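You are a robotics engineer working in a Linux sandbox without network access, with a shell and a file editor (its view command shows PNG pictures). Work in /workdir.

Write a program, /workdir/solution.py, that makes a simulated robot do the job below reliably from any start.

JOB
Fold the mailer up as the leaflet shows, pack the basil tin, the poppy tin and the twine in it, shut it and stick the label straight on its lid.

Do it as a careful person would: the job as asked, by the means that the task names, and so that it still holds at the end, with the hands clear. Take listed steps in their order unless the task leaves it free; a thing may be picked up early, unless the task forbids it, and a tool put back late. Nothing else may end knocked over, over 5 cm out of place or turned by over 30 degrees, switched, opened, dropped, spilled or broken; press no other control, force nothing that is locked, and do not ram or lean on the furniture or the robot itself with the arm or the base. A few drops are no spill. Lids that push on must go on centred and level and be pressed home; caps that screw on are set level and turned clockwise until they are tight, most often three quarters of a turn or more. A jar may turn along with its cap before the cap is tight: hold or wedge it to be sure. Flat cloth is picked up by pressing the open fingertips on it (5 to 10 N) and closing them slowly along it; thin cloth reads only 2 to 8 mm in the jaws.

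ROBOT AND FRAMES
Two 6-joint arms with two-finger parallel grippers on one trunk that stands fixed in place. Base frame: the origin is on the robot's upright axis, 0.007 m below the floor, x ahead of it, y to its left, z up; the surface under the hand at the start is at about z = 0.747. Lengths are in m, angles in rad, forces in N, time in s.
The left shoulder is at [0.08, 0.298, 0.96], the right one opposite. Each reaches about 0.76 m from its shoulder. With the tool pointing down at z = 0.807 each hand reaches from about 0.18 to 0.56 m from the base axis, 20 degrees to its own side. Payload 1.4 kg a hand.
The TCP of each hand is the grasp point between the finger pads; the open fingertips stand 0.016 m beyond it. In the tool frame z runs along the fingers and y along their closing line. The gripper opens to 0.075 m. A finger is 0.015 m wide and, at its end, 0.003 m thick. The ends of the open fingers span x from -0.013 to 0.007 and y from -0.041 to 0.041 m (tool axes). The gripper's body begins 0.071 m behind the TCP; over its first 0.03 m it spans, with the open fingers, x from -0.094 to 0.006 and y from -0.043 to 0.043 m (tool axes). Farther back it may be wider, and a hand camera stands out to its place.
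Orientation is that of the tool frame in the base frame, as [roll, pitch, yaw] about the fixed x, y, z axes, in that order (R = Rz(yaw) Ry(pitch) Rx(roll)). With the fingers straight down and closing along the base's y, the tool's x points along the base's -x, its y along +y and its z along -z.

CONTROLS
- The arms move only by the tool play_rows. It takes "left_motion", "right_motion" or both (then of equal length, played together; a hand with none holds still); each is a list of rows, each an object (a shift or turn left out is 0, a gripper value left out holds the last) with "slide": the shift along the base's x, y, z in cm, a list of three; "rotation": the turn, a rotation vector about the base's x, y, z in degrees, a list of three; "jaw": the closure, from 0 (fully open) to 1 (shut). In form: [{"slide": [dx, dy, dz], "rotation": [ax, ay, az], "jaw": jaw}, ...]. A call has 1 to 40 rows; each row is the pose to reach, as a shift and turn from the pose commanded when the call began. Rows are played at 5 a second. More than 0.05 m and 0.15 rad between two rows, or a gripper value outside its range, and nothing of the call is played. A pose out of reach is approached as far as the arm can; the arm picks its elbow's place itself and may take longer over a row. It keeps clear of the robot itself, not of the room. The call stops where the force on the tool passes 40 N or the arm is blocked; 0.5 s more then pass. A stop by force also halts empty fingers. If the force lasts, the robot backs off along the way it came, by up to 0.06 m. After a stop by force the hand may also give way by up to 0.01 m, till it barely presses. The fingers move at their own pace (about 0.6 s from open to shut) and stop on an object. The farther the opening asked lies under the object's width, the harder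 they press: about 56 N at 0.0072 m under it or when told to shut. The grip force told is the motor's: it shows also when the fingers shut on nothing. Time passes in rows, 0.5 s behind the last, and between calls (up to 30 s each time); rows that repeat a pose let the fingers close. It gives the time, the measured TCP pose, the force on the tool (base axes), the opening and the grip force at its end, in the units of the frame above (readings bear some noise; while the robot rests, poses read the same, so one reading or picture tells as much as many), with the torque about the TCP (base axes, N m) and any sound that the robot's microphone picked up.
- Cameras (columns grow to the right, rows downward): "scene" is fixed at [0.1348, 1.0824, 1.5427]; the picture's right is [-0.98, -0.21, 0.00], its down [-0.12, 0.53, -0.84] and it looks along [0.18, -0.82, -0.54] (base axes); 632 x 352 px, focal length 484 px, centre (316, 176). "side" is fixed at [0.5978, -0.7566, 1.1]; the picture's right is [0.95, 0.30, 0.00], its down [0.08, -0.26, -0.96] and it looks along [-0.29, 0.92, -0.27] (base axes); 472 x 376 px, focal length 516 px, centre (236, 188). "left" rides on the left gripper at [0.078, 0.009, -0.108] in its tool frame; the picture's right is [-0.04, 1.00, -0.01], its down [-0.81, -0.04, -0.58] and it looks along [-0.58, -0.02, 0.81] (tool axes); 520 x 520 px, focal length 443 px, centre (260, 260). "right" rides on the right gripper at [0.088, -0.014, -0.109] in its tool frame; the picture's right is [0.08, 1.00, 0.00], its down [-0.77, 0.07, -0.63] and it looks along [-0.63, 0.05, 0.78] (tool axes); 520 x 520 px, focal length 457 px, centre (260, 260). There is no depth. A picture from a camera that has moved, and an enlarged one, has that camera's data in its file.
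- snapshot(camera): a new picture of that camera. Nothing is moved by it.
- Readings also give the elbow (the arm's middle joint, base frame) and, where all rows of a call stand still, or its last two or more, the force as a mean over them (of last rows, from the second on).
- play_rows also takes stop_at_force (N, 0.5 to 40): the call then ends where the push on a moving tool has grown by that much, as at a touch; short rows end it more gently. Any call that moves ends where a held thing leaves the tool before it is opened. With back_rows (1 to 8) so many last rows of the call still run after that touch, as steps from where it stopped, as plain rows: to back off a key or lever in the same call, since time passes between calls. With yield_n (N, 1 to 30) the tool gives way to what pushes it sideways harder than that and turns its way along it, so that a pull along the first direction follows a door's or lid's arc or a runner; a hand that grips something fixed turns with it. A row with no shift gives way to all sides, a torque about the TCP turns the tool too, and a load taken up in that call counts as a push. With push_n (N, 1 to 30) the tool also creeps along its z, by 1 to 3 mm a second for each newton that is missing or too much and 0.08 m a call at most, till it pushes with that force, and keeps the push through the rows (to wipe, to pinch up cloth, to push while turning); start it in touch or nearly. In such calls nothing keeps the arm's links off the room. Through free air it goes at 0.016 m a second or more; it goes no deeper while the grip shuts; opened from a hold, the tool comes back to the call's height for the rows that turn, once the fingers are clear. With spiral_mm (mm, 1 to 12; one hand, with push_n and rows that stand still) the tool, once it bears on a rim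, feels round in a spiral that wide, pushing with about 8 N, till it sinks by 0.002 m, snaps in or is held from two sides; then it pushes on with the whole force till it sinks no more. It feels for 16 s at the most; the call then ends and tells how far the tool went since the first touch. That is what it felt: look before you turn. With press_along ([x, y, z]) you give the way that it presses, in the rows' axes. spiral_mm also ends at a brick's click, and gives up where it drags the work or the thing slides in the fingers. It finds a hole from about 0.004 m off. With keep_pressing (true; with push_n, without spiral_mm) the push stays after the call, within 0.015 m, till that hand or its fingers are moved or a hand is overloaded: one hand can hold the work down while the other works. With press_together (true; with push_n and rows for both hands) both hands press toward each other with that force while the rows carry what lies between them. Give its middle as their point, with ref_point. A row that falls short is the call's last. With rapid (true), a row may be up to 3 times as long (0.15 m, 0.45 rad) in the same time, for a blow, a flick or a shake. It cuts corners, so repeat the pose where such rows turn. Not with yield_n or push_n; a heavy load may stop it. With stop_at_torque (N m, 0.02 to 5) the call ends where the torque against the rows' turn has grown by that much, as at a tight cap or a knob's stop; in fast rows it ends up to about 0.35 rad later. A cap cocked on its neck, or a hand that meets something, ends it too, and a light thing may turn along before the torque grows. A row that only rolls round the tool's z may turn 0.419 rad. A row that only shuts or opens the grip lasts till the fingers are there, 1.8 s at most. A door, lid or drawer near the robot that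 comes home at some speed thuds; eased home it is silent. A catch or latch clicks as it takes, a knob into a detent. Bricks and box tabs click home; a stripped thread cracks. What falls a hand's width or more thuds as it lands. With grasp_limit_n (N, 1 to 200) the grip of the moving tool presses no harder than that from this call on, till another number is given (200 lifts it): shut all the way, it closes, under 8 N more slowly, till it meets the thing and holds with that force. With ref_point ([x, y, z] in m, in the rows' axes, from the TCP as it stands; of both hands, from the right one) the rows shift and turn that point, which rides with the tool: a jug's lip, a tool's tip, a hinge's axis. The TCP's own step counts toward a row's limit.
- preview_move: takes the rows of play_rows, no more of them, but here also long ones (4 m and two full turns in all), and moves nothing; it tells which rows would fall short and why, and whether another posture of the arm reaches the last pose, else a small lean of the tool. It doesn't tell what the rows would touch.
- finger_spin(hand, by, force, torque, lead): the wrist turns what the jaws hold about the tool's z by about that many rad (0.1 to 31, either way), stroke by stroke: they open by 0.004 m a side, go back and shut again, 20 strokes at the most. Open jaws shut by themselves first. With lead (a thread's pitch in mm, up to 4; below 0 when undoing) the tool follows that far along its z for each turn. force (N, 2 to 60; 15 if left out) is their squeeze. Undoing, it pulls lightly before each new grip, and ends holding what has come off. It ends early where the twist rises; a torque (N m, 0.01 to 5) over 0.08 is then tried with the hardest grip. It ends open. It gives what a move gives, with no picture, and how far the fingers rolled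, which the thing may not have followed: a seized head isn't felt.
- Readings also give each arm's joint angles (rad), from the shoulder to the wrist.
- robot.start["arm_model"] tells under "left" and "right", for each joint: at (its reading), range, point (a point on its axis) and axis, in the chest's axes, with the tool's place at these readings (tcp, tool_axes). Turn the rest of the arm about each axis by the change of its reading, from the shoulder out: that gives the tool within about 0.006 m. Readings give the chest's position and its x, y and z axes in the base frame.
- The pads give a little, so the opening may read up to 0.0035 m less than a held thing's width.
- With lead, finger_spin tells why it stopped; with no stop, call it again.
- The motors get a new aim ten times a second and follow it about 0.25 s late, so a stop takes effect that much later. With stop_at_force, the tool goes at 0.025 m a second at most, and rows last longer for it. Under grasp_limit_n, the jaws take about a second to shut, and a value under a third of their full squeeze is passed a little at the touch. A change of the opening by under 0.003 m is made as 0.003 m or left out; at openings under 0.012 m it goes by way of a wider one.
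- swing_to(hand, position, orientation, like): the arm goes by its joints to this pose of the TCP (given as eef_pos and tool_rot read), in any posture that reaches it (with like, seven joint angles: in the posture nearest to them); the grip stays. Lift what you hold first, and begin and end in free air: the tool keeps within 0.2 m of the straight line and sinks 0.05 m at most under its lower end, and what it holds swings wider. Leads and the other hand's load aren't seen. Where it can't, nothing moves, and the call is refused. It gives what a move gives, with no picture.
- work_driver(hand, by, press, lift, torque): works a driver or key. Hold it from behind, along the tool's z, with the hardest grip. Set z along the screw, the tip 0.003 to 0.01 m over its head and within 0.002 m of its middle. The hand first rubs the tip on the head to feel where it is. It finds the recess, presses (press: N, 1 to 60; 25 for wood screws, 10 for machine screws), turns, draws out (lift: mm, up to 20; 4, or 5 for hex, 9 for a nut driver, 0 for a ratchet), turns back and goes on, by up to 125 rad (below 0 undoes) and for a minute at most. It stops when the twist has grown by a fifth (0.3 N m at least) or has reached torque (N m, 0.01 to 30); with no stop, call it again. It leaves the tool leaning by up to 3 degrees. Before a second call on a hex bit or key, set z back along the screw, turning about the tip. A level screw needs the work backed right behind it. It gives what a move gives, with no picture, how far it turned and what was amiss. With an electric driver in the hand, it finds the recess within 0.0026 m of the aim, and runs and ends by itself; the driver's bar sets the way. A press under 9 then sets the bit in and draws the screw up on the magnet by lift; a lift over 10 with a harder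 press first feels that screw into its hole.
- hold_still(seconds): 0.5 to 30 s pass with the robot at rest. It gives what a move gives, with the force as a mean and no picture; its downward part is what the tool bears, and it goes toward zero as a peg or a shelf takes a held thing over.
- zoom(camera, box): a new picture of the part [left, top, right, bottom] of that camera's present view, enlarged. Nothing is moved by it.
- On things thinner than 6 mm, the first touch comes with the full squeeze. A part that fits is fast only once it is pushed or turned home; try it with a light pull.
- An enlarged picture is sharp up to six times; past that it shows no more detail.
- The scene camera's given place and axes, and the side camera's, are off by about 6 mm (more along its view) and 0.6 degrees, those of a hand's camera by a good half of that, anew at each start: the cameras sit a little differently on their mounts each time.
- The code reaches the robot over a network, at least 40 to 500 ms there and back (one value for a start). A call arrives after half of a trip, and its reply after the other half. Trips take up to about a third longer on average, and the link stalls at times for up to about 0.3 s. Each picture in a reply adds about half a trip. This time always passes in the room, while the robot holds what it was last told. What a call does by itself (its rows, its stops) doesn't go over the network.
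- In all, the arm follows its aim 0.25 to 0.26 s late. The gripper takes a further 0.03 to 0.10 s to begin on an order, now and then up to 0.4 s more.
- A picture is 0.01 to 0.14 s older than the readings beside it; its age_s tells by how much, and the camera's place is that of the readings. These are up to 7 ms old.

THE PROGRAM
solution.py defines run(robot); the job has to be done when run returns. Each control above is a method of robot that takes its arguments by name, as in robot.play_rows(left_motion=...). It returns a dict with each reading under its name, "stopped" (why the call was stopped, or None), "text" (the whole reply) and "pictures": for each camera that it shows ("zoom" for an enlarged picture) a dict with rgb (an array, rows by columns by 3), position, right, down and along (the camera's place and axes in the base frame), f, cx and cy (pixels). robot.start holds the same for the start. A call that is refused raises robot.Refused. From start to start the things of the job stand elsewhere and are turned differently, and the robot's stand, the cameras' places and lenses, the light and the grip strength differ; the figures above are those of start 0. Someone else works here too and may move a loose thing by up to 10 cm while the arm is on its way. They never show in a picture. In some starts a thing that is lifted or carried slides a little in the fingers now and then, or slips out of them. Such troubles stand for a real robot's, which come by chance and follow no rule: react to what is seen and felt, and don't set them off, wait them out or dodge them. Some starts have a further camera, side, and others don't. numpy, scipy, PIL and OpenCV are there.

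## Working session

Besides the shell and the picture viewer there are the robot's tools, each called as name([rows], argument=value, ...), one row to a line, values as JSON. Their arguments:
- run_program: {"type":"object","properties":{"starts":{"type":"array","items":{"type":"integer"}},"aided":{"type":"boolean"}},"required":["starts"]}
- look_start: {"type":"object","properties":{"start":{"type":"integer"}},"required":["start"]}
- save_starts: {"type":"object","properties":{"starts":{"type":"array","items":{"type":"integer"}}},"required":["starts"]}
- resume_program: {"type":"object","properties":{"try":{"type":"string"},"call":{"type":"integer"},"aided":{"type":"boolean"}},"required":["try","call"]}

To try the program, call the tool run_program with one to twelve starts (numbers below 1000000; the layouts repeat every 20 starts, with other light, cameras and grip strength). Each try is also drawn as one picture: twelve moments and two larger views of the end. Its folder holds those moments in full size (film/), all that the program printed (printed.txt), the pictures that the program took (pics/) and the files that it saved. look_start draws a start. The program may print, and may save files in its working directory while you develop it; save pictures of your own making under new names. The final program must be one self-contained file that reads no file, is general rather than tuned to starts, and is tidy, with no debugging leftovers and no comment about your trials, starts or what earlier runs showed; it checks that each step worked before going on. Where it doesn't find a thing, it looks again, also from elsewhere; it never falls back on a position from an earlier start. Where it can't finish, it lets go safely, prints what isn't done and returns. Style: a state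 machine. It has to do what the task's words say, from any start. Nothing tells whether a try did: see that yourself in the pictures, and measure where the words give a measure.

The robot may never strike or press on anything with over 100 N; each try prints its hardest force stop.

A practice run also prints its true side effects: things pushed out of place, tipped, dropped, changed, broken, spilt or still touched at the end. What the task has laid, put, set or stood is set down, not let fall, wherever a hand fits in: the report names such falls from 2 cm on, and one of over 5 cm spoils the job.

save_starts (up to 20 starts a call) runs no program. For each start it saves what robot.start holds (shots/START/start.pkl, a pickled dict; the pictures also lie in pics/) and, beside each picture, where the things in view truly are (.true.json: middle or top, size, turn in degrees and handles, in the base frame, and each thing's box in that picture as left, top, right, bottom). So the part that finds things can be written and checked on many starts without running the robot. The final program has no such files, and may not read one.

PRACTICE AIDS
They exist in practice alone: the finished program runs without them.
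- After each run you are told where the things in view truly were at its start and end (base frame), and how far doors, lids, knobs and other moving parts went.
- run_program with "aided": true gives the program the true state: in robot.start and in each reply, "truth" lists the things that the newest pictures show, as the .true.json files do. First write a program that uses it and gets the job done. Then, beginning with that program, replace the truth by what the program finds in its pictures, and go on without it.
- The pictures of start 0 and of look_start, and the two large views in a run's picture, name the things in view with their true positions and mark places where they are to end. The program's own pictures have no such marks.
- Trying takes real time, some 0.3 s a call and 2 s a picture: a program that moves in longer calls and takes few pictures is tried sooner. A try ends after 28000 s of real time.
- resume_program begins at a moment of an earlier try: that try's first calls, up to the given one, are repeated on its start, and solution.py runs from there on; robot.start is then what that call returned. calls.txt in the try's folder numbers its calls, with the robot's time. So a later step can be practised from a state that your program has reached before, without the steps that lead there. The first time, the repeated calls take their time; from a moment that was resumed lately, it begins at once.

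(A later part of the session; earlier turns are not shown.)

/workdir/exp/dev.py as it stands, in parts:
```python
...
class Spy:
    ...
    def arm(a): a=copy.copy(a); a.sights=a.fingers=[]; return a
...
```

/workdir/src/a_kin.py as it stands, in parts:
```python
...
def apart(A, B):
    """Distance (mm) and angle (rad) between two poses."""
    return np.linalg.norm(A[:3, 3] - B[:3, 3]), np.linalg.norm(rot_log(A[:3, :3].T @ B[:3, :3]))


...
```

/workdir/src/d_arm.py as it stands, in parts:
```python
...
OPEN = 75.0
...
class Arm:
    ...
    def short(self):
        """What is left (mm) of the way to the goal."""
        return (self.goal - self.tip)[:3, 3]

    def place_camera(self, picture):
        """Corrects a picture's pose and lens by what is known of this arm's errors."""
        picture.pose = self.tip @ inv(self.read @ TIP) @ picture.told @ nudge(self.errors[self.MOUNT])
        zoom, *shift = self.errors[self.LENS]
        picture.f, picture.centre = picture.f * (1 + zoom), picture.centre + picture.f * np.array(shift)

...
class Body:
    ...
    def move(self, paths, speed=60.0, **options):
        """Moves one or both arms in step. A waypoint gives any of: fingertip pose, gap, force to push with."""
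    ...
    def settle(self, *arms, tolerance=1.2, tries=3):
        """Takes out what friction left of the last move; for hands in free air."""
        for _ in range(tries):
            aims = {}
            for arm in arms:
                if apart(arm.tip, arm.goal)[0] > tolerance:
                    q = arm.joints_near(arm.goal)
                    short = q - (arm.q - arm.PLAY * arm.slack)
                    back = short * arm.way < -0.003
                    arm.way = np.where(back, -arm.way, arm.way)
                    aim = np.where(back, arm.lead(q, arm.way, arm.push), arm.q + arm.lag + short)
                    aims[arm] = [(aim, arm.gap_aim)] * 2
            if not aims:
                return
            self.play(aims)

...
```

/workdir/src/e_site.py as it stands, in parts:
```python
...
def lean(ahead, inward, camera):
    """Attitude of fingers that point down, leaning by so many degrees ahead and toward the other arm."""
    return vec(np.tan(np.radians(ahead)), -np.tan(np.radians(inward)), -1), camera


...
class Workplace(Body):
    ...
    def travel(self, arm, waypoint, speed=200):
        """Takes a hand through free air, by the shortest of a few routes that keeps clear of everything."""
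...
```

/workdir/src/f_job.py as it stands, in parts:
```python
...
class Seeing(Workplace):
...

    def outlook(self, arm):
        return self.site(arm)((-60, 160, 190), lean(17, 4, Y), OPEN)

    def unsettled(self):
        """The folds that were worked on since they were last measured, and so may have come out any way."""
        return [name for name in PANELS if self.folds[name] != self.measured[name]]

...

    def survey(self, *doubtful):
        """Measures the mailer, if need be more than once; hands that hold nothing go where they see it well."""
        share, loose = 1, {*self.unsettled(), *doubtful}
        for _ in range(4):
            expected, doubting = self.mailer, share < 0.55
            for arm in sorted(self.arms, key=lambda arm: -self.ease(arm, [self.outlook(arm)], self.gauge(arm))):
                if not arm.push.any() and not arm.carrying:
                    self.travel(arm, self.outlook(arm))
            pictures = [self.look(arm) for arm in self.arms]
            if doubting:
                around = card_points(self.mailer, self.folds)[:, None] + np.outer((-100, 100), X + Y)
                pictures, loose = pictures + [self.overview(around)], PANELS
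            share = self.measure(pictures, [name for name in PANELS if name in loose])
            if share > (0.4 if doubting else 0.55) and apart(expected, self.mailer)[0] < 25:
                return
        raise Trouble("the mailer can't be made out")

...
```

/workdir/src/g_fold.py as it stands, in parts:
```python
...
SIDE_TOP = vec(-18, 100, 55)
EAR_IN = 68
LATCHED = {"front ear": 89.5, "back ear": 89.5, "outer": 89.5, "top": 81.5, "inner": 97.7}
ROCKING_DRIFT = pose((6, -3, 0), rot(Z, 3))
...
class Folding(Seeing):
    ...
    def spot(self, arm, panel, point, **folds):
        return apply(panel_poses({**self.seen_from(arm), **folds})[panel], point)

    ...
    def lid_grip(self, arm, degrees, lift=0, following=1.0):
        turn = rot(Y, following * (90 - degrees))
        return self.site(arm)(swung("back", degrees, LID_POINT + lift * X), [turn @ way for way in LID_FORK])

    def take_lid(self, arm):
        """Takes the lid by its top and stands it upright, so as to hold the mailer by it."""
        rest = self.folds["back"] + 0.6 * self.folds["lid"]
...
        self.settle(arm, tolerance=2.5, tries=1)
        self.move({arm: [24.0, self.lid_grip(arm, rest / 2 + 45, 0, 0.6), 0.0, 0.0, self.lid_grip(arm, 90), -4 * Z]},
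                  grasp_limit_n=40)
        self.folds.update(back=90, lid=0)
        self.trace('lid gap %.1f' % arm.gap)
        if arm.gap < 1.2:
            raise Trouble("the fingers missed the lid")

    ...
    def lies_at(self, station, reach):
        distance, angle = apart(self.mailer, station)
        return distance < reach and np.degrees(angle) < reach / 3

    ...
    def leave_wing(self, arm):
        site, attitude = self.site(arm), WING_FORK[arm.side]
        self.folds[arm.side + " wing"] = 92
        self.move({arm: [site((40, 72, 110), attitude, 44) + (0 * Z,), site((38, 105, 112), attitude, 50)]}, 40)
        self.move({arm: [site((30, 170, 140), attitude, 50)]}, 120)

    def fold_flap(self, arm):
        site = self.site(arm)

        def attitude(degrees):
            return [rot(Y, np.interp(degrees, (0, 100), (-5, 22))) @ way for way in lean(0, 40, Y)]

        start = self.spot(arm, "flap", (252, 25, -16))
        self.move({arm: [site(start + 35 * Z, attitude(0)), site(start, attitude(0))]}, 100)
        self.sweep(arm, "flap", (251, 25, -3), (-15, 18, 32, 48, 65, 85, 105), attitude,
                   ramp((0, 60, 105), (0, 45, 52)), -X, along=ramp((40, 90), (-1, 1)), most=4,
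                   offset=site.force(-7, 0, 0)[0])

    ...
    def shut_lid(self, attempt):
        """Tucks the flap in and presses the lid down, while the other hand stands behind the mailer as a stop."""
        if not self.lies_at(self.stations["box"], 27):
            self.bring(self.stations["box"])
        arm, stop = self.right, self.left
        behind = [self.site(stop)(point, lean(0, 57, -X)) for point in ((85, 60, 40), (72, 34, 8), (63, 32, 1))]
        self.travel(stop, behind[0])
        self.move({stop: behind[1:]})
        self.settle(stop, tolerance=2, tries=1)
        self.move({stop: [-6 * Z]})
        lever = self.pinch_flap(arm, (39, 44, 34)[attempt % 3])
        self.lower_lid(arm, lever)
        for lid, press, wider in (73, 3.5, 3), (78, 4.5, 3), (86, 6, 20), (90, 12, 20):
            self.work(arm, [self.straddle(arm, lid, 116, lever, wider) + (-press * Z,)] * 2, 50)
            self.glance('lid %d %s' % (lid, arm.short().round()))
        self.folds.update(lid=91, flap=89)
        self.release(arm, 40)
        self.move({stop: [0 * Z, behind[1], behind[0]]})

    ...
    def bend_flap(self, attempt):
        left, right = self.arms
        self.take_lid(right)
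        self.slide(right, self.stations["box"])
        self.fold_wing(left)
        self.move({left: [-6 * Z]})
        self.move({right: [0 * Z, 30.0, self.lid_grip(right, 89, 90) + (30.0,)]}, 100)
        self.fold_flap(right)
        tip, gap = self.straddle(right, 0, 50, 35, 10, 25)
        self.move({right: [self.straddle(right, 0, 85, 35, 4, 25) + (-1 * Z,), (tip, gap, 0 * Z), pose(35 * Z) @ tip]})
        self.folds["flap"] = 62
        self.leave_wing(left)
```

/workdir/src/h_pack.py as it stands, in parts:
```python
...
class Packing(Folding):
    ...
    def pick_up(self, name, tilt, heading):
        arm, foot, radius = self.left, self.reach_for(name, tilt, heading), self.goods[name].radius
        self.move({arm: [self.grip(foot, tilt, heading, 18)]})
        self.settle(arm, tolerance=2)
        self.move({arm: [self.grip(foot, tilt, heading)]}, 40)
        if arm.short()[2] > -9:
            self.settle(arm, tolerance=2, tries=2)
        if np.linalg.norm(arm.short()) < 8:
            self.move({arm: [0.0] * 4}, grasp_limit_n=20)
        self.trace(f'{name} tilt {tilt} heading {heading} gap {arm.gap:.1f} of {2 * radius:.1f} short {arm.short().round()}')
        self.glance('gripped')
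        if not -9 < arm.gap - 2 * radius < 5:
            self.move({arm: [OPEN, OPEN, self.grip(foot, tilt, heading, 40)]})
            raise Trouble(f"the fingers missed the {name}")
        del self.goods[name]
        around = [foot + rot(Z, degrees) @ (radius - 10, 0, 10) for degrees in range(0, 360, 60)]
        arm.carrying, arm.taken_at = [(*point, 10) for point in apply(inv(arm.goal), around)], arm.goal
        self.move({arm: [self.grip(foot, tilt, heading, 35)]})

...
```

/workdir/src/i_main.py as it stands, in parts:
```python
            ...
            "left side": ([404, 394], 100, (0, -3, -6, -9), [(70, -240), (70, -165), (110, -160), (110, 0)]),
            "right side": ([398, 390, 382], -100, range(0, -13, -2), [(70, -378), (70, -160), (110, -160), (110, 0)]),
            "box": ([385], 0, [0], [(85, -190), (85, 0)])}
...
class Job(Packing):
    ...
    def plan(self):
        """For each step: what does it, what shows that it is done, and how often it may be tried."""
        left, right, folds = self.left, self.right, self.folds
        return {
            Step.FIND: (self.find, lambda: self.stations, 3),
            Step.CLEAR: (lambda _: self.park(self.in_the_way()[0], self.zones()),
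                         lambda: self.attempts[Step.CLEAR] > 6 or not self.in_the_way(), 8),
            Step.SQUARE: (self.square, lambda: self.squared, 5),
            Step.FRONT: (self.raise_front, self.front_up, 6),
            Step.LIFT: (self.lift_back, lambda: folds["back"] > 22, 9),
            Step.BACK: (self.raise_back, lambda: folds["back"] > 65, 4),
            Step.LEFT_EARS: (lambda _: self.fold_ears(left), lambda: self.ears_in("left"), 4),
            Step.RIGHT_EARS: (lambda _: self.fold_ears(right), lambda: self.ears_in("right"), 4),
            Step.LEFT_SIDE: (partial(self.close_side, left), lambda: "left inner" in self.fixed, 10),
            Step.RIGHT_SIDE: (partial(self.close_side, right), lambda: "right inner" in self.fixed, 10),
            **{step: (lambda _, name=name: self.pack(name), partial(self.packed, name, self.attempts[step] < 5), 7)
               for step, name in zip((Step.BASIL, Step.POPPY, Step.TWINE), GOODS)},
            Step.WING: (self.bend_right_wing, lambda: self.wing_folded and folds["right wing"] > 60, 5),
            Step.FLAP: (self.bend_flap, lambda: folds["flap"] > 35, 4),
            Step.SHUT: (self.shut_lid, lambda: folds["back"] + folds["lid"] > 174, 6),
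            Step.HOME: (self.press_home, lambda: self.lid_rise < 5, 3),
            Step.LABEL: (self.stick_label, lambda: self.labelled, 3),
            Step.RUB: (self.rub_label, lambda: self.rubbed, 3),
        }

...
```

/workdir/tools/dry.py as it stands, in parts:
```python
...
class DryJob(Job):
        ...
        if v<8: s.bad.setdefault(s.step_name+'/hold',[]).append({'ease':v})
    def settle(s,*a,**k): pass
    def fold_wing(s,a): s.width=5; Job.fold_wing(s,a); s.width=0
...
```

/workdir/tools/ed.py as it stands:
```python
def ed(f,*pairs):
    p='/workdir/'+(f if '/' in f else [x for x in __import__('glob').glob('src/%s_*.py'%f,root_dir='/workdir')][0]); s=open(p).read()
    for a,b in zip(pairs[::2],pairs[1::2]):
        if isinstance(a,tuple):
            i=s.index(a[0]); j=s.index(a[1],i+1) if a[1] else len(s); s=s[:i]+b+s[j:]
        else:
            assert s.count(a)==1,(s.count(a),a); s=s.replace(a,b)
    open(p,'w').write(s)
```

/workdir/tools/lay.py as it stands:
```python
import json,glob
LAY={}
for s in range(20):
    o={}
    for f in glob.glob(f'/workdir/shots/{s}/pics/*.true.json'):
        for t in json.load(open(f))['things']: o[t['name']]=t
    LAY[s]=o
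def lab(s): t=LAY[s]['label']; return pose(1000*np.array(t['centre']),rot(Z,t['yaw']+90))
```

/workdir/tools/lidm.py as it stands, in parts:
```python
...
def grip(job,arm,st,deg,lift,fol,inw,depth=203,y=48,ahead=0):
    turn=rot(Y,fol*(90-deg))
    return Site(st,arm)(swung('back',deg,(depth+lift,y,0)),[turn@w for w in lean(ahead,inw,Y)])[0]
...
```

```bash
cd /workdir; cat > /tmp/ed2.py <<'E'
exec(open('tools/ed.py').read())
ed('i','[(70, -378), (70, -160), (110, -160), (110, 0)]','[(70, -390), (70, -160), (110, -160), (110, 0)]')
ed('f',
('    def outlook(','    def unsettled'),'',
'''    def survey(self, *doubtful):''','''    def survey(self, *doubtful, height=190):''',
'''        share, loose = 1, {*self.unsettled(), *doubtful}
''','''        share, loose = 1, {*self.unsettled(), *doubtful}
        outlooks = {arm: self.site(arm)((-60, 160, height), lean(17, 4, Y), OPEN) for arm in self.arms}
''',
'''[self.outlook(arm)]''','''[outlooks[arm]]''',
'''self.travel(arm, self.outlook(arm))''','''self.travel(arm, outlooks[arm])''')
ed('g',
'''EAR_IN = 68
''','''EAR_IN, FLAP_IN = 68, 35
# From this height the fingers don't hide the flap of the upright lid.
OVER_FLAP = 265
''',
'''        self.travel(arm, (self.lid_grip(arm, rest, 84, 0)[0], 70))
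        self.move({arm: [self.lid_grip(arm, rest, 0, 0.3)[0]]}, 100)
''','''        astride = rest + max(0, self.folds["flap"]) / 9
        self.travel(arm, (self.lid_grip(arm, astride, 84, 0)[0], 70))
        self.move({arm: [self.lid_grip(arm, astride, 0, 0.3)[0]]}, 100)
''',
'''    def fold_flap(self, arm):
        site = self.site(arm)
''','''    def fold_flap(self, arm, attempt):
        site, lever = self.site(arm), (38, 33, 41)[attempt % 3]
''',
'''        start = self.spot(arm, "flap", (252, 25, -16))
''','''        self.folds["flap"] = 0
        start = self.spot(arm, "flap", (213 + lever, 25, -16))
''',
'''(251, 25, -3)''','''(213 + lever, 25, -3)''',
'''        self.fold_flap(right)
''','''        self.fold_flap(right, attempt)
''',
'''        self.leave_wing(left)
''','''        self.leave_wing(left)
        self.survey(height=OVER_FLAP)
''',
'''        if not self.lies_at(self.stations["box"], 27):
''','''        self.utmost["lid"] = 90
        if attempt:
            self.survey("lid", "flap", height=OVER_FLAP)
            self.survey()
            if self.folds["flap"] < FLAP_IN and self.folds["lid"] < 20:
                return self.bend_flap(attempt)
        if not self.lies_at(self.stations["box"], 27):
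''')
ed('i','folds["flap"] > 35','folds["flap"] > FLAP_IN')
ed('h',
'''        self.move({arm: [self.grip(foot, tilt, heading)]}, 40)
        if arm.short()[2] > -9:
            self.settle(arm, tolerance=2, tries=2)
''','''        self.move({arm: [self.grip(foot, tilt, heading, 5)]}, 40)
        if arm.short()[2] > -7:
            self.settle(arm, tolerance=2, tries=2)
        self.move({arm: [self.grip(foot, tilt, heading)]}, 40)
''')
E
python3 /tmp/ed2.py; ./show 098_start223 POPPY TWINE 200 | head -40; grep -h "tilt .* heading" runs/098_*/trace.txt | sed 's/.*short//' | tr '\n' ' '
```

```text
POPPY #0 call 550 t 1082
 goods [554] p[386 343]err[2 6] t[489 310]err[4 6]
 goods [557] p[386 344]err[1 7] t[494 309]err[8 4]
 [562] force l [-18. -7. 29.]
 [563] ['stopped in row 2 (left hand): the force on the tool passed its limit at 40 N (the readings are from after the stop)']
!! Trouble in packing the poppy tin: a move was stopped: stopped in row 2 (left hand): the force on the tool passed its limit at 40 N (the readings are from after the stop); the commanded pose is now 
 left travel spare -0 ends 14 138
 fit [573] 0.96 moved -0 -0 -0.0 |
POPPY #1 call 573 t 1128
 goods [577] p[386 343]err[2 7] t[488 309]err[3 5]
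 goods [580] p[386 344]err[2 7] t[495 309]err[9 4]
 [586] force l [-19. -6. 30.]
 [587] ['stopped in row 2 (left hand): the force on the tool passed its limit at 48 N (the readings are from after the stop)']
!! Trouble in packing the poppy tin: a move was stopped: stopped in row 2 (left hand): the force on the tool passed its limit at 48 N (the readings are from after the stop); the commanded pose is now 
 left travel spare -2 ends 15 138
 fit [597] 0.95 moved 0 0 0.0 |
POPPY #2 call 597 t 1174
 goods [601] p[387 343]err[3 7] t[489 309]err[4 5]
 goods [604] p[385 344]err[1 7] t[494 309]err[9 4]
 [610] force l [-22. -6. 33.]
 unsettled [610] [ 7. -0. -1.] [ 7. -1. -0.]
 [611] ['stopped in row 2 (left hand): the force on the tool passed its limit at 46 N (the readings are from after the stop)']
!! Trouble in packing the poppy tin: a move was stopped: stopped in row 2 (left hand): the force on the tool passed its limit at 46 N (the readings are from after the stop); the commanded pose is now 
 left travel spare -2 ends 13 138
 fit [621] 0.95 moved 0 -1 -0.1 |
POPPY #3 call 621 t 1223
 goods [625] p[387 346]err[3 7] t[489 310]err[3 6]
 goods [628] p[386 347]err[2 7] t[495 309]err[10 4]
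 [635] ['stopped in row 2 (left hand): the force on the tool passed its limit at 44 N (the readings are from after the stop)']
!! Trouble in packing the poppy tin: a move was stopped: stopped in row 2 (left hand): the force on the tool passed its limit at 44 N (the readings are from after the stop); the commanded pose is now 
 left travel spare -1 ends 14 138
 fit [645] 0.94 moved -0 -0 0.0 |
POPPY #4 call 645 t 1270
 goods [649] p[387 347]err[3 7] t[489 311]err[4 6]
 goods [652] p[386 346]err[1 6] t[495 309]err[9 4]
 [658] force l [-20. -6. 29.]
 unsettled [658] [ 6. 2. -1.] [ 5. 1. -0.]
 poppy tin tilt 43 heading 0 gap 42.9 of 43.6 short [-3. -3. -1.]
 poppy tin down, short [ 2. -2. -0.]
 goods [672] p[400 37]err[0 4] b[397 -53]err[-3 4]
 [ 1. -1.  2.]  [-2.  1.  1.]  [-1.  2. -2.]  [-1. -1. -6.]  [ 0. -5. -1.]  [-2. -1. -2.]  [-3. -3. -1.]  [ 3. -2. -1.]  [0. 1. 1.]  [-3. -2. -2.]  [ 1. -1.  1.]  [1. 1. 1.]  [-2.  1. -0.]  [ 2. -2.  2.]  [-2. -1. -1.]  [-3. -2. -0.]  [ 2. -1.  1.]  [-0.  1. -0.]  [ 0.  0. -1.]  [-2. -1. -1.]  [0. 1. 2.]  [1. 0. 1.]  [-0.  0.  2.]  [-0. -0.  1.]  [-1. -1.  0.]  [-1.  1. -0.]  [-1.  0. -1.]  [0. 0. 1.]  [-1.  0.  1.]  [-1. -1.  1.]  [-2. -2.  1.]  [-0.  1.  1.]  [-2. -0.  1.]  [-3. -2. -1.]  [-0.  1.  1.]  [1. 1. 2.]  [1. 2. 1.]  [0. 1. 1.]  [ 0. -2.  1.]  [-3. -0. -1.]  [-1.  1.  0.]  [-2.  0. -0.]  [-2. -1. -1.]  [ 0. -2.  0.]  [ 0. -1.  1.]  [-0. -0.  1.]  [-3. -0. -0.]  [-1. -1.  0.]  [2. 3. 2.]  [-1.  1.  1.]  [-0.  2. -0.]  [-0. -1.  1.]  [-2.  3. -1.]  [-0. -1. -0.]  [-0. -1. -0.]  [1. 0. 1.] 
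```

```bash
cd /workdir; cat > /tmp/ed3.py <<'E'
exec(open('tools/ed.py').read())
ed('d',
'''                if apart(arm.tip, arm.goal)[0] > tolerance:''','''                if apart(arm.tip, arm.goal)[0] > tolerance and not arm.strained():''',
'''    def place_camera(''','''    def strained(self):
        """Whether the force that is read is more than the joints' friction."""
        return np.linalg.norm(self.force) > 27

    def place_camera(''')
ed('h',
'''        self.move({arm: [self.grip(foot, tilt, heading)]}, 40)
        if np.linalg.norm(arm.short()) < 8:''','''        if not arm.strained():
            self.move({arm: [self.grip(foot, tilt, heading)]}, 40)
        if np.linalg.norm(arm.short()) < 8:''')
E
python3 /tmp/ed3.py; grep -h unsettled runs/09[28]*/trace.txt | sed 's/.*F//' | tr '\n' ' ' | cut -c1-1500; echo; python3 tools/dry.py 0 1 9 12 16 8 10 2 2>&1 | cut -c1-330
```

```text
 [-6. -2. -1.]  [3. 1. 0.]  [ 0. -0.  1.]  [-7. -1. -0.]  [ 3. -3.  1.]  [ 1. -0. -1.]  [4. 1. 0.]  [ 5. -0.  1.]  [-0.  1.  2.]  [-1.  3. -0.]  [-0.  0.  0.]  [ 6. -4. -1.]  [-0.  1.  2.]  [-0.  0. -2.]  [-1. -0.  1.]  [ 6. -1.  1.]  [ 6. -2.  0.]  [ 4. -2.  0.]  [-2.  2.  1.]  [ 2. -3. -1.]  [-0. -0. -2.]  [-3. -1. -0.]  [ 6. -2.  0.]  [-21.  -6.  32.]  [ 1. -4. -2.]  [ 1. -1. -0.]  [6. 1. 0.]  [-9.  0.  9.]  [-2. -1. -0.]  [-17.  -2.  15.]  [-22.  -6.  33.]  [-20.  -6.  29.]  [-5. -2. 10.]  [5. 2. 0.]  [ 6. -2.  1.]  [-0. -0. -3.]  [ 6. -3.  0.]  [ 3.  2. -0.]  [-4.  3. -0.]  [1. 0. 2.]  [5. 3. 1.]  [1. 0. 2.]  [-7. -2. -0.]  [-1. -0.  0.]  [-5.  2. -0.]  [-1.  3.  1.]  [-1. -1.  0.]  [-1. -1. -3.]  [ 1.  0. -2.]  [ 4.  2. -1.]  [-4. -2. -1.]  [ 4.  2. -1.]  [ 3.  0. -1.]  [-1. -0. -1.]  [4. 0. 0.]  [-1. -0. -1.]  [-4. -2. -1.]  [-2.  3.  2.]  [-1.  3.  1.]  [ 3.  1. -2.]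  [ 2.  1. -0.]  [ 1. -1.  0.]  [-6. -3. -1.]  [-1.  0.  1.] 

Trouble in shutting the lid: the fingers missed the flap
Trouble in shutting the lid: the fingers missed the flap
Trouble in shutting the lid: the fingers missed the flap
Trouble in shutting the lid: the fingers missed the flap
Trouble in shutting the lid: the fingers missed the flap
Trouble in shutting the lid: the fingers missed the flap
Not done: shutting the lid; pressing the lid home; sticking the label on; pressing the label down
0 320,10,5 390,10,0 350,10,6 368,45,0 368,10,0 404,20,0 401,10,-2 385,10,0 b[455 370] t[560 370] b[396 -36] p[396  56] t[374  10] SHUTr~4 CLEAR2 LIFT2 SHUT6
Trouble in shutting the lid: the fingers missed the flap
Trouble in shutting the lid: the fingers missed the flap
Trouble in shutting the lid: the fingers missed the flap
Trouble in shutting the lid: the fingers missed the flap
Trouble in shutting the lid: the fingers missed the flap
Trouble in shutting the lid: the fingers missed the flap
Not done: shutting the lid; pressing the lid home; sticking the label on; pressing the label down
1 320,10,5 390,10,-9 350,65,4 388,110,-9 361,10,-3 388,10,-9 399,10,-10 385,10,0 b[560 400] t[455 460] p[350 430] b[396 -36] p[396  56] t[374  10] SHUTr~4 CLEAR3 LIFT2 SHUT6
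Trouble in shutting the lid: the fingers missed the flap
Trouble in shutting the lid: the fingers missed the flap
Trouble in shutting the lid: the fingers missed the flap
Trouble in shutting the lid: the fingers missed the flap
Trouble in shutting the lid: the fingers missed the flap
Trouble in shutting the lid: the fingers missed the flap
Not done: shutting the lid; pressing the lid home; sticking the label on; pressing the label down
9 320,25,5 390,55,-3 350,35,4 381,135,-6 368,40,0 388,45,-3 388,45,-4 385,55,0 b[560 430] p[455 460] b[396   9] p[396 101] t[374  55] SHUTr~6 CLEAR2 LIFT2 SHUT6
Trouble in shutting the lid: the fingers missed the flap
Trouble in shutting the lid: the fingers missed the flap
Trouble in shutting the lid: the fingers missed the flap
Trouble in shutting the lid: the fingers missed the flap
Trouble in shutting the lid: the fingers missed the flap
Trouble in shutting the lid: the fingers missed the flap
Not done: shutting the lid; pressing the lid home; sticking the label on; pressing the label down
12 320,-15,5 390,-15,0 350,-15,6 368,55,0 368,-15,0 398,-15,-3 390,-15,0 385,-15,0 b[490 370] p[385 400] b[396 -61] p[396  31] t[374 -15] SHUTr~3 CLEAR2 LIFT2 SHUT6
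Trouble in shutting the lid: the fingers missed the flap
Trouble in shutting the lid: the fingers missed the flap
Trouble in shutting the lid: the fingers missed the flap
Trouble in shutting the lid: the fingers missed the flap
Trouble in shutting the lid: the fingers missed the flap
Trouble in shutting the lid: the fingers missed the flap
Not done: shutting the lid; pressing the lid home; sticking the label on; pressing the label down
16 320,70,5 390,95,-9 350,155,4 388,185,-9 361,90,-3 383,90,-6 395,110,-8 385,105,0 b[525 490] t[420 520] p[490 580] b[396  59] p[396 151] t[374 105] BACKl~5 LEFT_EARSl~14 FLAPr~4 SHUTr~10 CLEAR3 LIFT2 SHUT6
     LIFT/hold ease=3
Trouble in shutting the lid: the fingers missed the flap
Trouble in shutting the lid: the fingers missed the flap
Trouble in shutting the lid: the fingers missed the flap
Trouble in shutting the lid: the fingers missed the flap
Trouble in shutting the lid: the fingers missed the flap
Trouble in shutting the lid: the fingers missed the flap
Not done: shutting the lid; pressing the lid home; sticking the label on; pressing the label down
8 320,35,5 390,50,3 350,155,6 368,160,0 368,50,0 404,25,0 398,175,0 385,10,0 b[525 490] p[420 520] t[490 580] b[396 -36] p[396  56] t[374  10] BACKl~4 LEFT_EARSl~3 SHUTr~3 CLEAR3 LIFT2 SHUT6
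Trouble in shutting the lid: the fingers missed the flap
Trouble in shutting the lid: the fingers missed the flap
Trouble in shutting the lid: the fingers missed the flap
Trouble in shutting the lid: the fingers missed the flap
Trouble in shutting the lid: the fingers missed the flap
Trouble in shutting the lid: the fingers missed the flap
Not done: shutting the lid; pressing the lid home; sticking the label on; pressing the label down
10 320,10,5 390,35,3 350,30,6 388,45,-9 368,20,0 404,15,0 407,10,-10 385,10,0 t[455 370] p[560 370] b[350 370] b[396 -36] p[396  56] t[374  10] SHUTr~3 CLEAR3 LIFT2 SHUT6
Trouble in shutting the lid: the fingers missed the flap
Trouble in shutting the lid: the fingers missed the flap
Trouble in shutting the lid: the fingers missed the flap
Trouble in shutting the lid: the fingers missed the flap
Trouble in shutting the lid: the fingers missed the flap
Trouble in shutting the lid: the fingers missed the flap
Not done: shutting the lid; pressing the lid home; sticking the label on; pressing the label down
2 320,-15,5 390,0,3 350,110,6 368,115,0 368,5,0 404,-15,0 398,125,0 385,-15,0 p[560 430] t[455 460] b[350 460] b[396 -61] p[396  31] t[374 -15] FLAPr~3 SHUTr~4 CLEAR3 LIFT2 SHUT6
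```

```bash
cd /workdir; sed -i 's/return np.linalg.norm(self.force) > 27/return np.linalg.norm(self.force) > 20/' src/d_arm.py; sed -i 's/    def settle(s,\*a,\*\*k): pass/&\n    def pinch_flap(s,a,l):\n        with suppress(Trouble): Job.pinch_flap(s,a,l)\n        a.gap+=18; return l/' tools/dry.py; python3 tools/dry.py 19 8 | cut -c1-250; ./mk "GLANCE='SHUT (pinched|lid 70)|SIDE lifted'; TRIES={}"
```

```text
The label lies 0 mm and 0 degrees from its place.
19 320,-15,5 391,-15,3 350,30,6 368,30,0 368,-15,0 404,-15,0 398,40,0 385,-15,0 p[455 370] b[560 370] t[350 370] b[396 -61] p[396  31] t[374 -15] SHUTr~3 CLEAR3 LIFT2
     LABEL/stick_label r:twine=-7
The label lies 0 mm and 0 degrees from its place.
8 320,35,5 390,50,3 350,155,6 368,160,0 368,50,0 404,25,0 398,175,0 385,10,0 b[525 490] p[420 520] t[490 580] b[396 -36] p[396  56] t[374  10] BACKl~4 LEFT_EARSl~3 SHUTr~3 CLEAR3 LIFT2
     LABEL/stick_label r:twine=-7
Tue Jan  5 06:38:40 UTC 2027
```

run_program(starts=[214,220,232,230,234,235,236,237,238,239,241,249], aided=true)

```text
start 214: the program ran to its end; ended at 1763 s after 831 calls; force stops 0; side effects: none; picture: runs/099_start214/film.png
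truly, at the start (base frame, m): mailer middle [0.384, 0.048, 0.733], turned -81.0 degrees; basil tin middle [0.427, 0.345, 0.74], turned -116.0 degrees; mailer inside top [0.388, 0.049, 0.734], turned -81.0 degrees; poppy tin middle [0.471, 0.236, 0.74], turned 139.0 degrees; twine middle [0.628, 0.292, 0.741], turned 84.0 degrees; label middle [0.534, -0.232, 0.806], turned -71.0 degrees; mailer left inner wall middle [0.354, 0.238, 0.733], turned to 0.0 degrees (shut 90.0, open 0.0); mailer left wall top middle [0.358, 0.208, 0.733], turned to 0.0 degrees (shut 90.0, open 0.0); mailer left outer wall middle [0.363, 0.177, 0.733], turned to -0.0 degrees (shut 90.0, open 0.0); mailer left front ear middle [0.285, 0.158, 0.733], turned to -0.0 degrees (shut 90.0, open 0.0); mailer left back ear middle [0.444, 0.183, 0.733], turned to 0.0 degrees (shut 90.0, open 0.0); mailer front wall middle [0.303, 0.035, 0.733], turned to 0.0 degrees (shut 90.0, open 0.0); mailer left lid wing middle [0.526, 0.184, 0.733], turned to 0.0 degrees (shut 90.0, open 0.0); mailer back wall middle [0.464, 0.061, 0.733], turned to -0.0 degrees (shut 90.0, open 0.0); mailer lid middle [0.543, 0.073, 0.733], turned to -0.0 degrees (shut 90.0, open 0.0); label feeder middle [0.572, -0.219, 0.769], turned -71.0 degrees
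truly, at the end (base frame, m): mailer middle [0.383, 0.004, 0.733], turned -89.0 degrees; basil tin middle [0.399, -0.042, 0.743], turned -132.0 degrees; mailer inside top [0.387, 0.004, 0.734], turned -89.0 degrees; poppy tin middle [0.397, 0.048, 0.743], turned 65.0 degrees; twine middle [0.364, 0.004, 0.744], turned 81.0 degrees; label middle [0.384, -0.016, 0.787], turned -89.0 degrees; mailer right wall top middle [0.385, -0.096, 0.789], turned to 80.3 degrees (shut 90.0, open 0.0); mailer right front ear middle [0.354, -0.096, 0.759], turned to 89.5 degrees (shut 90.0, open 0.0); mailer right lid wing middle [0.385, -0.086, 0.766], turned to 95.3 degrees (shut 90.0, open 0.0); mailer right outer wall middle [0.385, -0.099, 0.761], turned to 89.6 degrees (shut 90.0, open 0.0); mailer right inner wall middle [0.385, -0.092, 0.762], turned to 98.8 degrees (shut 90.0, open 0.0); mailer front wall middle [0.329, 0.003, 0.76], turned to 89.3 degrees (shut 90.0, open 0.0); mailer tuck flap middle [0.332, 0.003, 0.759], turned to 88.1 degrees (shut 90.0, open 0.0); mailer right back ear middle [0.415, -0.095, 0.759], turned to 89.5 degrees (shut 90.0, open 0.0); mailer lid middle [0.384, 0.004, 0.786], turned to 91.5 degrees (shut 90.0, open 0.0); mailer back wall middle [0.437, 0.005, 0.761], turned to 91.1 degrees (shut 90.0, open 0.0)
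truly, parts that move: mailer left inner wall turns from 90 (shut) to 0 (open) degrees: 0 at the start, 0 to 107.5 on the way, 98.3 at the end; mailer left wall top turns from 90 (shut) to 0 (open) degrees: 0 at the start, -0.1 to 97.2 on the way, 80.8 at the end; mailer left outer wall turns from 90 (shut) to 0 (open) degrees: -0 at the start, -0.1 to 92.2 on the way, 89.6 at the end; mailer left front ear turns from 90 (shut) to 0 (open) degrees: -0 at the start, -77.3 to 145.1 on the way, 89.5 at the end; mailer left back ear turns from 90 (shut) to 0 (open) degrees: 0 at the start, -2.8 to 157.2 on the way, 89.5 at the end; mailer front wall turns from 90 (shut) to 0 (open) degrees: 0 at the start, 0 to 160.8 on the way, 89.3 at the end; mailer left lid wing turns from 90 (shut) to 0 (open) degrees: 0 at the start, 0 to 172 on the way, 103.3 at the end; mailer back wall turns from 90 (shut) to 0 (open) degrees: -0 at the start, -0 to 98.6 on the way, 91.1 at the end
The label lies 3 mm and 0 degrees from its place.
label at [  0.3 -20.3  53.9] 0.1
FIND CLEAR2 SQUARE LIFT2 FRONT2 BACK2 RIGHT_EARS LEFT_EARS LEFT_SIDE RIGHT_SIDE BASIL POPPY TWINE WING FLAP SHUT HOME LABEL RUB

start 220: the program ran to its end; ended at 1901 s after 759 calls; force stops 0; side effects: none; picture: runs/099_start220/film.png
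truly, at the start (base frame, m): mailer middle [0.306, 0.013, 0.749], turned -95.0 degrees; basil tin middle [0.525, 0.293, 0.756], turned -100.0 degrees; mailer inside top [0.31, 0.013, 0.75], turned -95.0 degrees; poppy tin middle [0.252, 0.364, 0.756], turned 78.0 degrees; twine middle [0.325, 0.318, 0.757], turned 119.0 degrees; label middle [0.506, -0.265, 0.822], turned -91.0 degrees; mailer left inner wall middle [0.322, 0.205, 0.749], turned to 0.0 degrees (shut 90.0, open 0.0); mailer right outer wall middle [0.296, -0.117, 0.749], turned to -0.0 degrees (shut 90.0, open 0.0); mailer right front ear middle [0.217, -0.103, 0.749], turned to -0.0 degrees (shut 90.0, open 0.0); mailer left wall top middle [0.319, 0.175, 0.749], turned to 0.0 degrees (shut 90.0, open 0.0); mailer front wall middle [0.225, 0.02, 0.749], turned to -0.0 degrees (shut 90.0, open 0.0); mailer right wall top middle [0.294, -0.148, 0.749], turned to 0.0 degrees (shut 90.0, open 0.0); mailer left outer wall middle [0.317, 0.144, 0.749], turned to -0.0 degrees (shut 90.0, open 0.0); mailer right back ear middle [0.376, -0.116, 0.749], turned to 0.0 degrees (shut 90.0, open 0.0); mailer right inner wall middle [0.291, -0.178, 0.749], turned to 0.0 degrees (shut 90.0, open 0.0); mailer left front ear middle [0.236, 0.143, 0.749], turned to -0.0 degrees (shut 90.0, open 0.0)
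truly, at the end (base frame, m): mailer middle [0.388, -0.001, 0.749], turned -90.0 degrees; basil tin middle [0.393, -0.048, 0.759], turned -100.0 degrees; mailer inside top [0.392, -0.001, 0.75], turned -90.0 degrees; poppy tin middle [0.397, 0.05, 0.759], turned -13.0 degrees; twine middle [0.371, 0.001, 0.76], turned -128.0 degrees; label middle [0.388, -0.022, 0.803], turned -89.0 degrees; label feeder middle [0.546, -0.266, 0.785], turned -91.0 degrees; mailer right wall top middle [0.389, -0.102, 0.804], turned to 80.4 degrees (shut 90.0, open 0.0); mailer right outer wall middle [0.389, -0.105, 0.776], turned to 89.6 degrees (shut 90.0, open 0.0); mailer right inner wall middle [0.389, -0.098, 0.778], turned to 98.7 degrees (shut 90.0, open 0.0); mailer right lid wing middle [0.389, -0.091, 0.781], turned to 95.9 degrees (shut 90.0, open 0.0); mailer right back ear middle [0.419, -0.101, 0.774], turned to 89.5 degrees (shut 90.0, open 0.0)
truly, parts that move: mailer left inner wall turns from 90 (shut) to 0 (open) degrees: 0 at the start, 0 to 110.2 on the way, 94.5 at the end; mailer right outer wall turns from 90 (shut) to 0 (open) degrees: -0 at the start, -0 to 90.5 on the way, 89.6 at the end; mailer right front ear turns from 90 (shut) to 0 (open) degrees: -0 at the start, -75.5 to 146.1 on the way, 89.5 at the end; mailer left wall top turns from 90 (shut) to 0 (open) degrees: 0 at the start, -0.1 to 98.6 on the way, 84.8 at the end; mailer front wall turns from 90 (shut) to 0 (open) degrees: -0 at the start, -0 to 160.2 on the way, 89.4 at the end; mailer right wall top turns from 90 (shut) to 0 (open) degrees: 0 at the start, -0.3 to 99.2 on the way, 80.4 at the end; mailer left outer wall turns from 90 (shut) to 0 (open) degrees: -0 at the start,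 -0.1 to 90.8 on the way, 89.5 at the end; mailer right back ear turns from 90 (shut) to 0 (open) degrees: 0 at the start, -2.5 to 154.3 on the way, 89.5 at the end
The label lies 3 mm and 0 degrees from its place.
label at [ -0.2 -20.6  54.4] 0.5
FIND CLEAR2 SQUARE LIFT2 FRONT2 BACK RIGHT_EARS LEFT_EARS LEFT_SIDE RIGHT_SIDE BASIL POPPY TWINE WING FLAP SHUT HOME LABEL RUB

start 232: the program ran to its end; ended at 1634 s after 812 calls; force stops 0; side effects: none; picture: runs/099_start232/film.png
truly, at the start (base frame, m): mailer middle [0.28, -0.038, 0.741], turned -94.0 degrees; basil tin middle [0.48, 0.194, 0.748], turned -18.0 degrees; mailer inside top [0.284, -0.038, 0.742], turned -94.0 degrees; poppy tin middle [0.599, 0.181, 0.748], turned -43.0 degrees; twine middle [0.672, 0.34, 0.749], turned -25.0 degrees; label middle [0.513, -0.249, 0.814], turned -114.0 degrees; mailer back wall middle [0.361, -0.044, 0.741], turned to -0.0 degrees (shut 90.0, open 0.0); mailer right back ear middle [0.351, -0.167, 0.741], turned to 0.0 degrees (shut 90.0, open 0.0); mailer right outer wall middle [0.27, -0.169, 0.741], turned to -0.0 degrees (shut 90.0, open 0.0); mailer right wall top middle [0.268, -0.199, 0.741], turned to 0.0 degrees (shut 90.0, open 0.0); mailer lid middle [0.441, -0.05, 0.741], turned to -0.0 degrees (shut 90.0, open 0.0); mailer front wall middle [0.199, -0.032, 0.741], turned to -0.0 degrees (shut 90.0, open 0.0); mailer right lid wing middle [0.434, -0.161, 0.741], turned to 0.0 degrees (shut 90.0, open 0.0); mailer right front ear middle [0.191, -0.155, 0.741], turned to -0.0 degrees (shut 90.0, open 0.0); mailer right inner wall middle [0.266, -0.23, 0.741], turned to 0.0 degrees (shut 90.0, open 0.0); mailer left back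 ear middle [0.368, 0.079, 0.741], turned to 0.0 degrees (shut 90.0, open 0.0)
truly, at the end (base frame, m): mailer middle [0.382, -0.029, 0.741], turned -88.0 degrees; basil tin middle [0.395, -0.075, 0.751], turned -32.0 degrees; mailer inside top [0.386, -0.029, 0.742], turned -88.0 degrees; poppy tin middle [0.392, 0.017, 0.751], turned -40.0 degrees; twine middle [0.365, -0.028, 0.752], turned -22.0 degrees; label middle [0.383, -0.048, 0.795], turned -88.0 degrees; mailer left wall top middle [0.377, 0.071, 0.796], turned to 92.8 degrees (shut 90.0, open 0.0); mailer left front ear middle [0.347, 0.069, 0.767], turned to 89.5 degrees (shut 90.0, open 0.0); mailer left outer wall middle [0.377, 0.074, 0.768], turned to 89.5 degrees (shut 90.0, open 0.0); mailer left inner wall middle [0.378, 0.067, 0.768], turned to 86.5 degrees (shut 90.0, open 0.0); mailer left lid wing middle [0.379, 0.058, 0.774], turned to 103.2 degrees (shut 90.0, open 0.0); mailer left back ear middle [0.407, 0.072, 0.766], turned to 89.5 degrees (shut 90.0, open 0.0)
truly, parts that move: mailer back wall turns from 90 (shut) to 0 (open) degrees: -0 at the start, -0 to 91.4 on the way, 91 at the end; mailer right back ear turns from 90 (shut) to 0 (open) degrees: 0 at the start, -3.3 to 155 on the way, 89.5 at the end; mailer right outer wall turns from 90 (shut) to 0 (open) degrees: -0 at the start, -0 to 90.4 on the way, 89.5 at the end; mailer right wall top turns from 90 (shut) to 0 (open) degrees: 0 at the start, -0.3 to 99.6 on the way, 86.3 at the end; mailer lid turns from 90 (shut) to 0 (open) degrees: -0 at the start, -3.1 to 91.5 on the way, 91.5 at the end; mailer front wall turns from 90 (shut) to 0 (open) degrees: -0 at the start, -0 to 160.8 on the way, 89.4 at the end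; mailer right lid wing turns from 90 (shut) to 0 (open) degrees: 0 at the start, 0 to 172 on the way, 92.2 at the end; mailer right front ear turns from 90 (shut) to 0 (open) degrees: -0 at the start, -77.3 to 142 on the way, 89.5 at the end
Trouble in folding the lid's right wing in: the fingers missed the right wing
The label lies 2 mm and 0 degrees from its place.
label at [  0.4 -18.7  54.4] -0.5
FIND CLEAR2 SQUARE LIFT2 FRONT BACK RIGHT_EARS LEFT_EARS LEFT_SIDE RIGHT_SIDE BASIL POPPY TWINE2 WING2 FLAP SHUT HOME LABEL RUB

start 230: the program ran to its end; ended at 1701 s after 763 calls; force stops 0; side effects: none; picture: runs/099_start230/film.png
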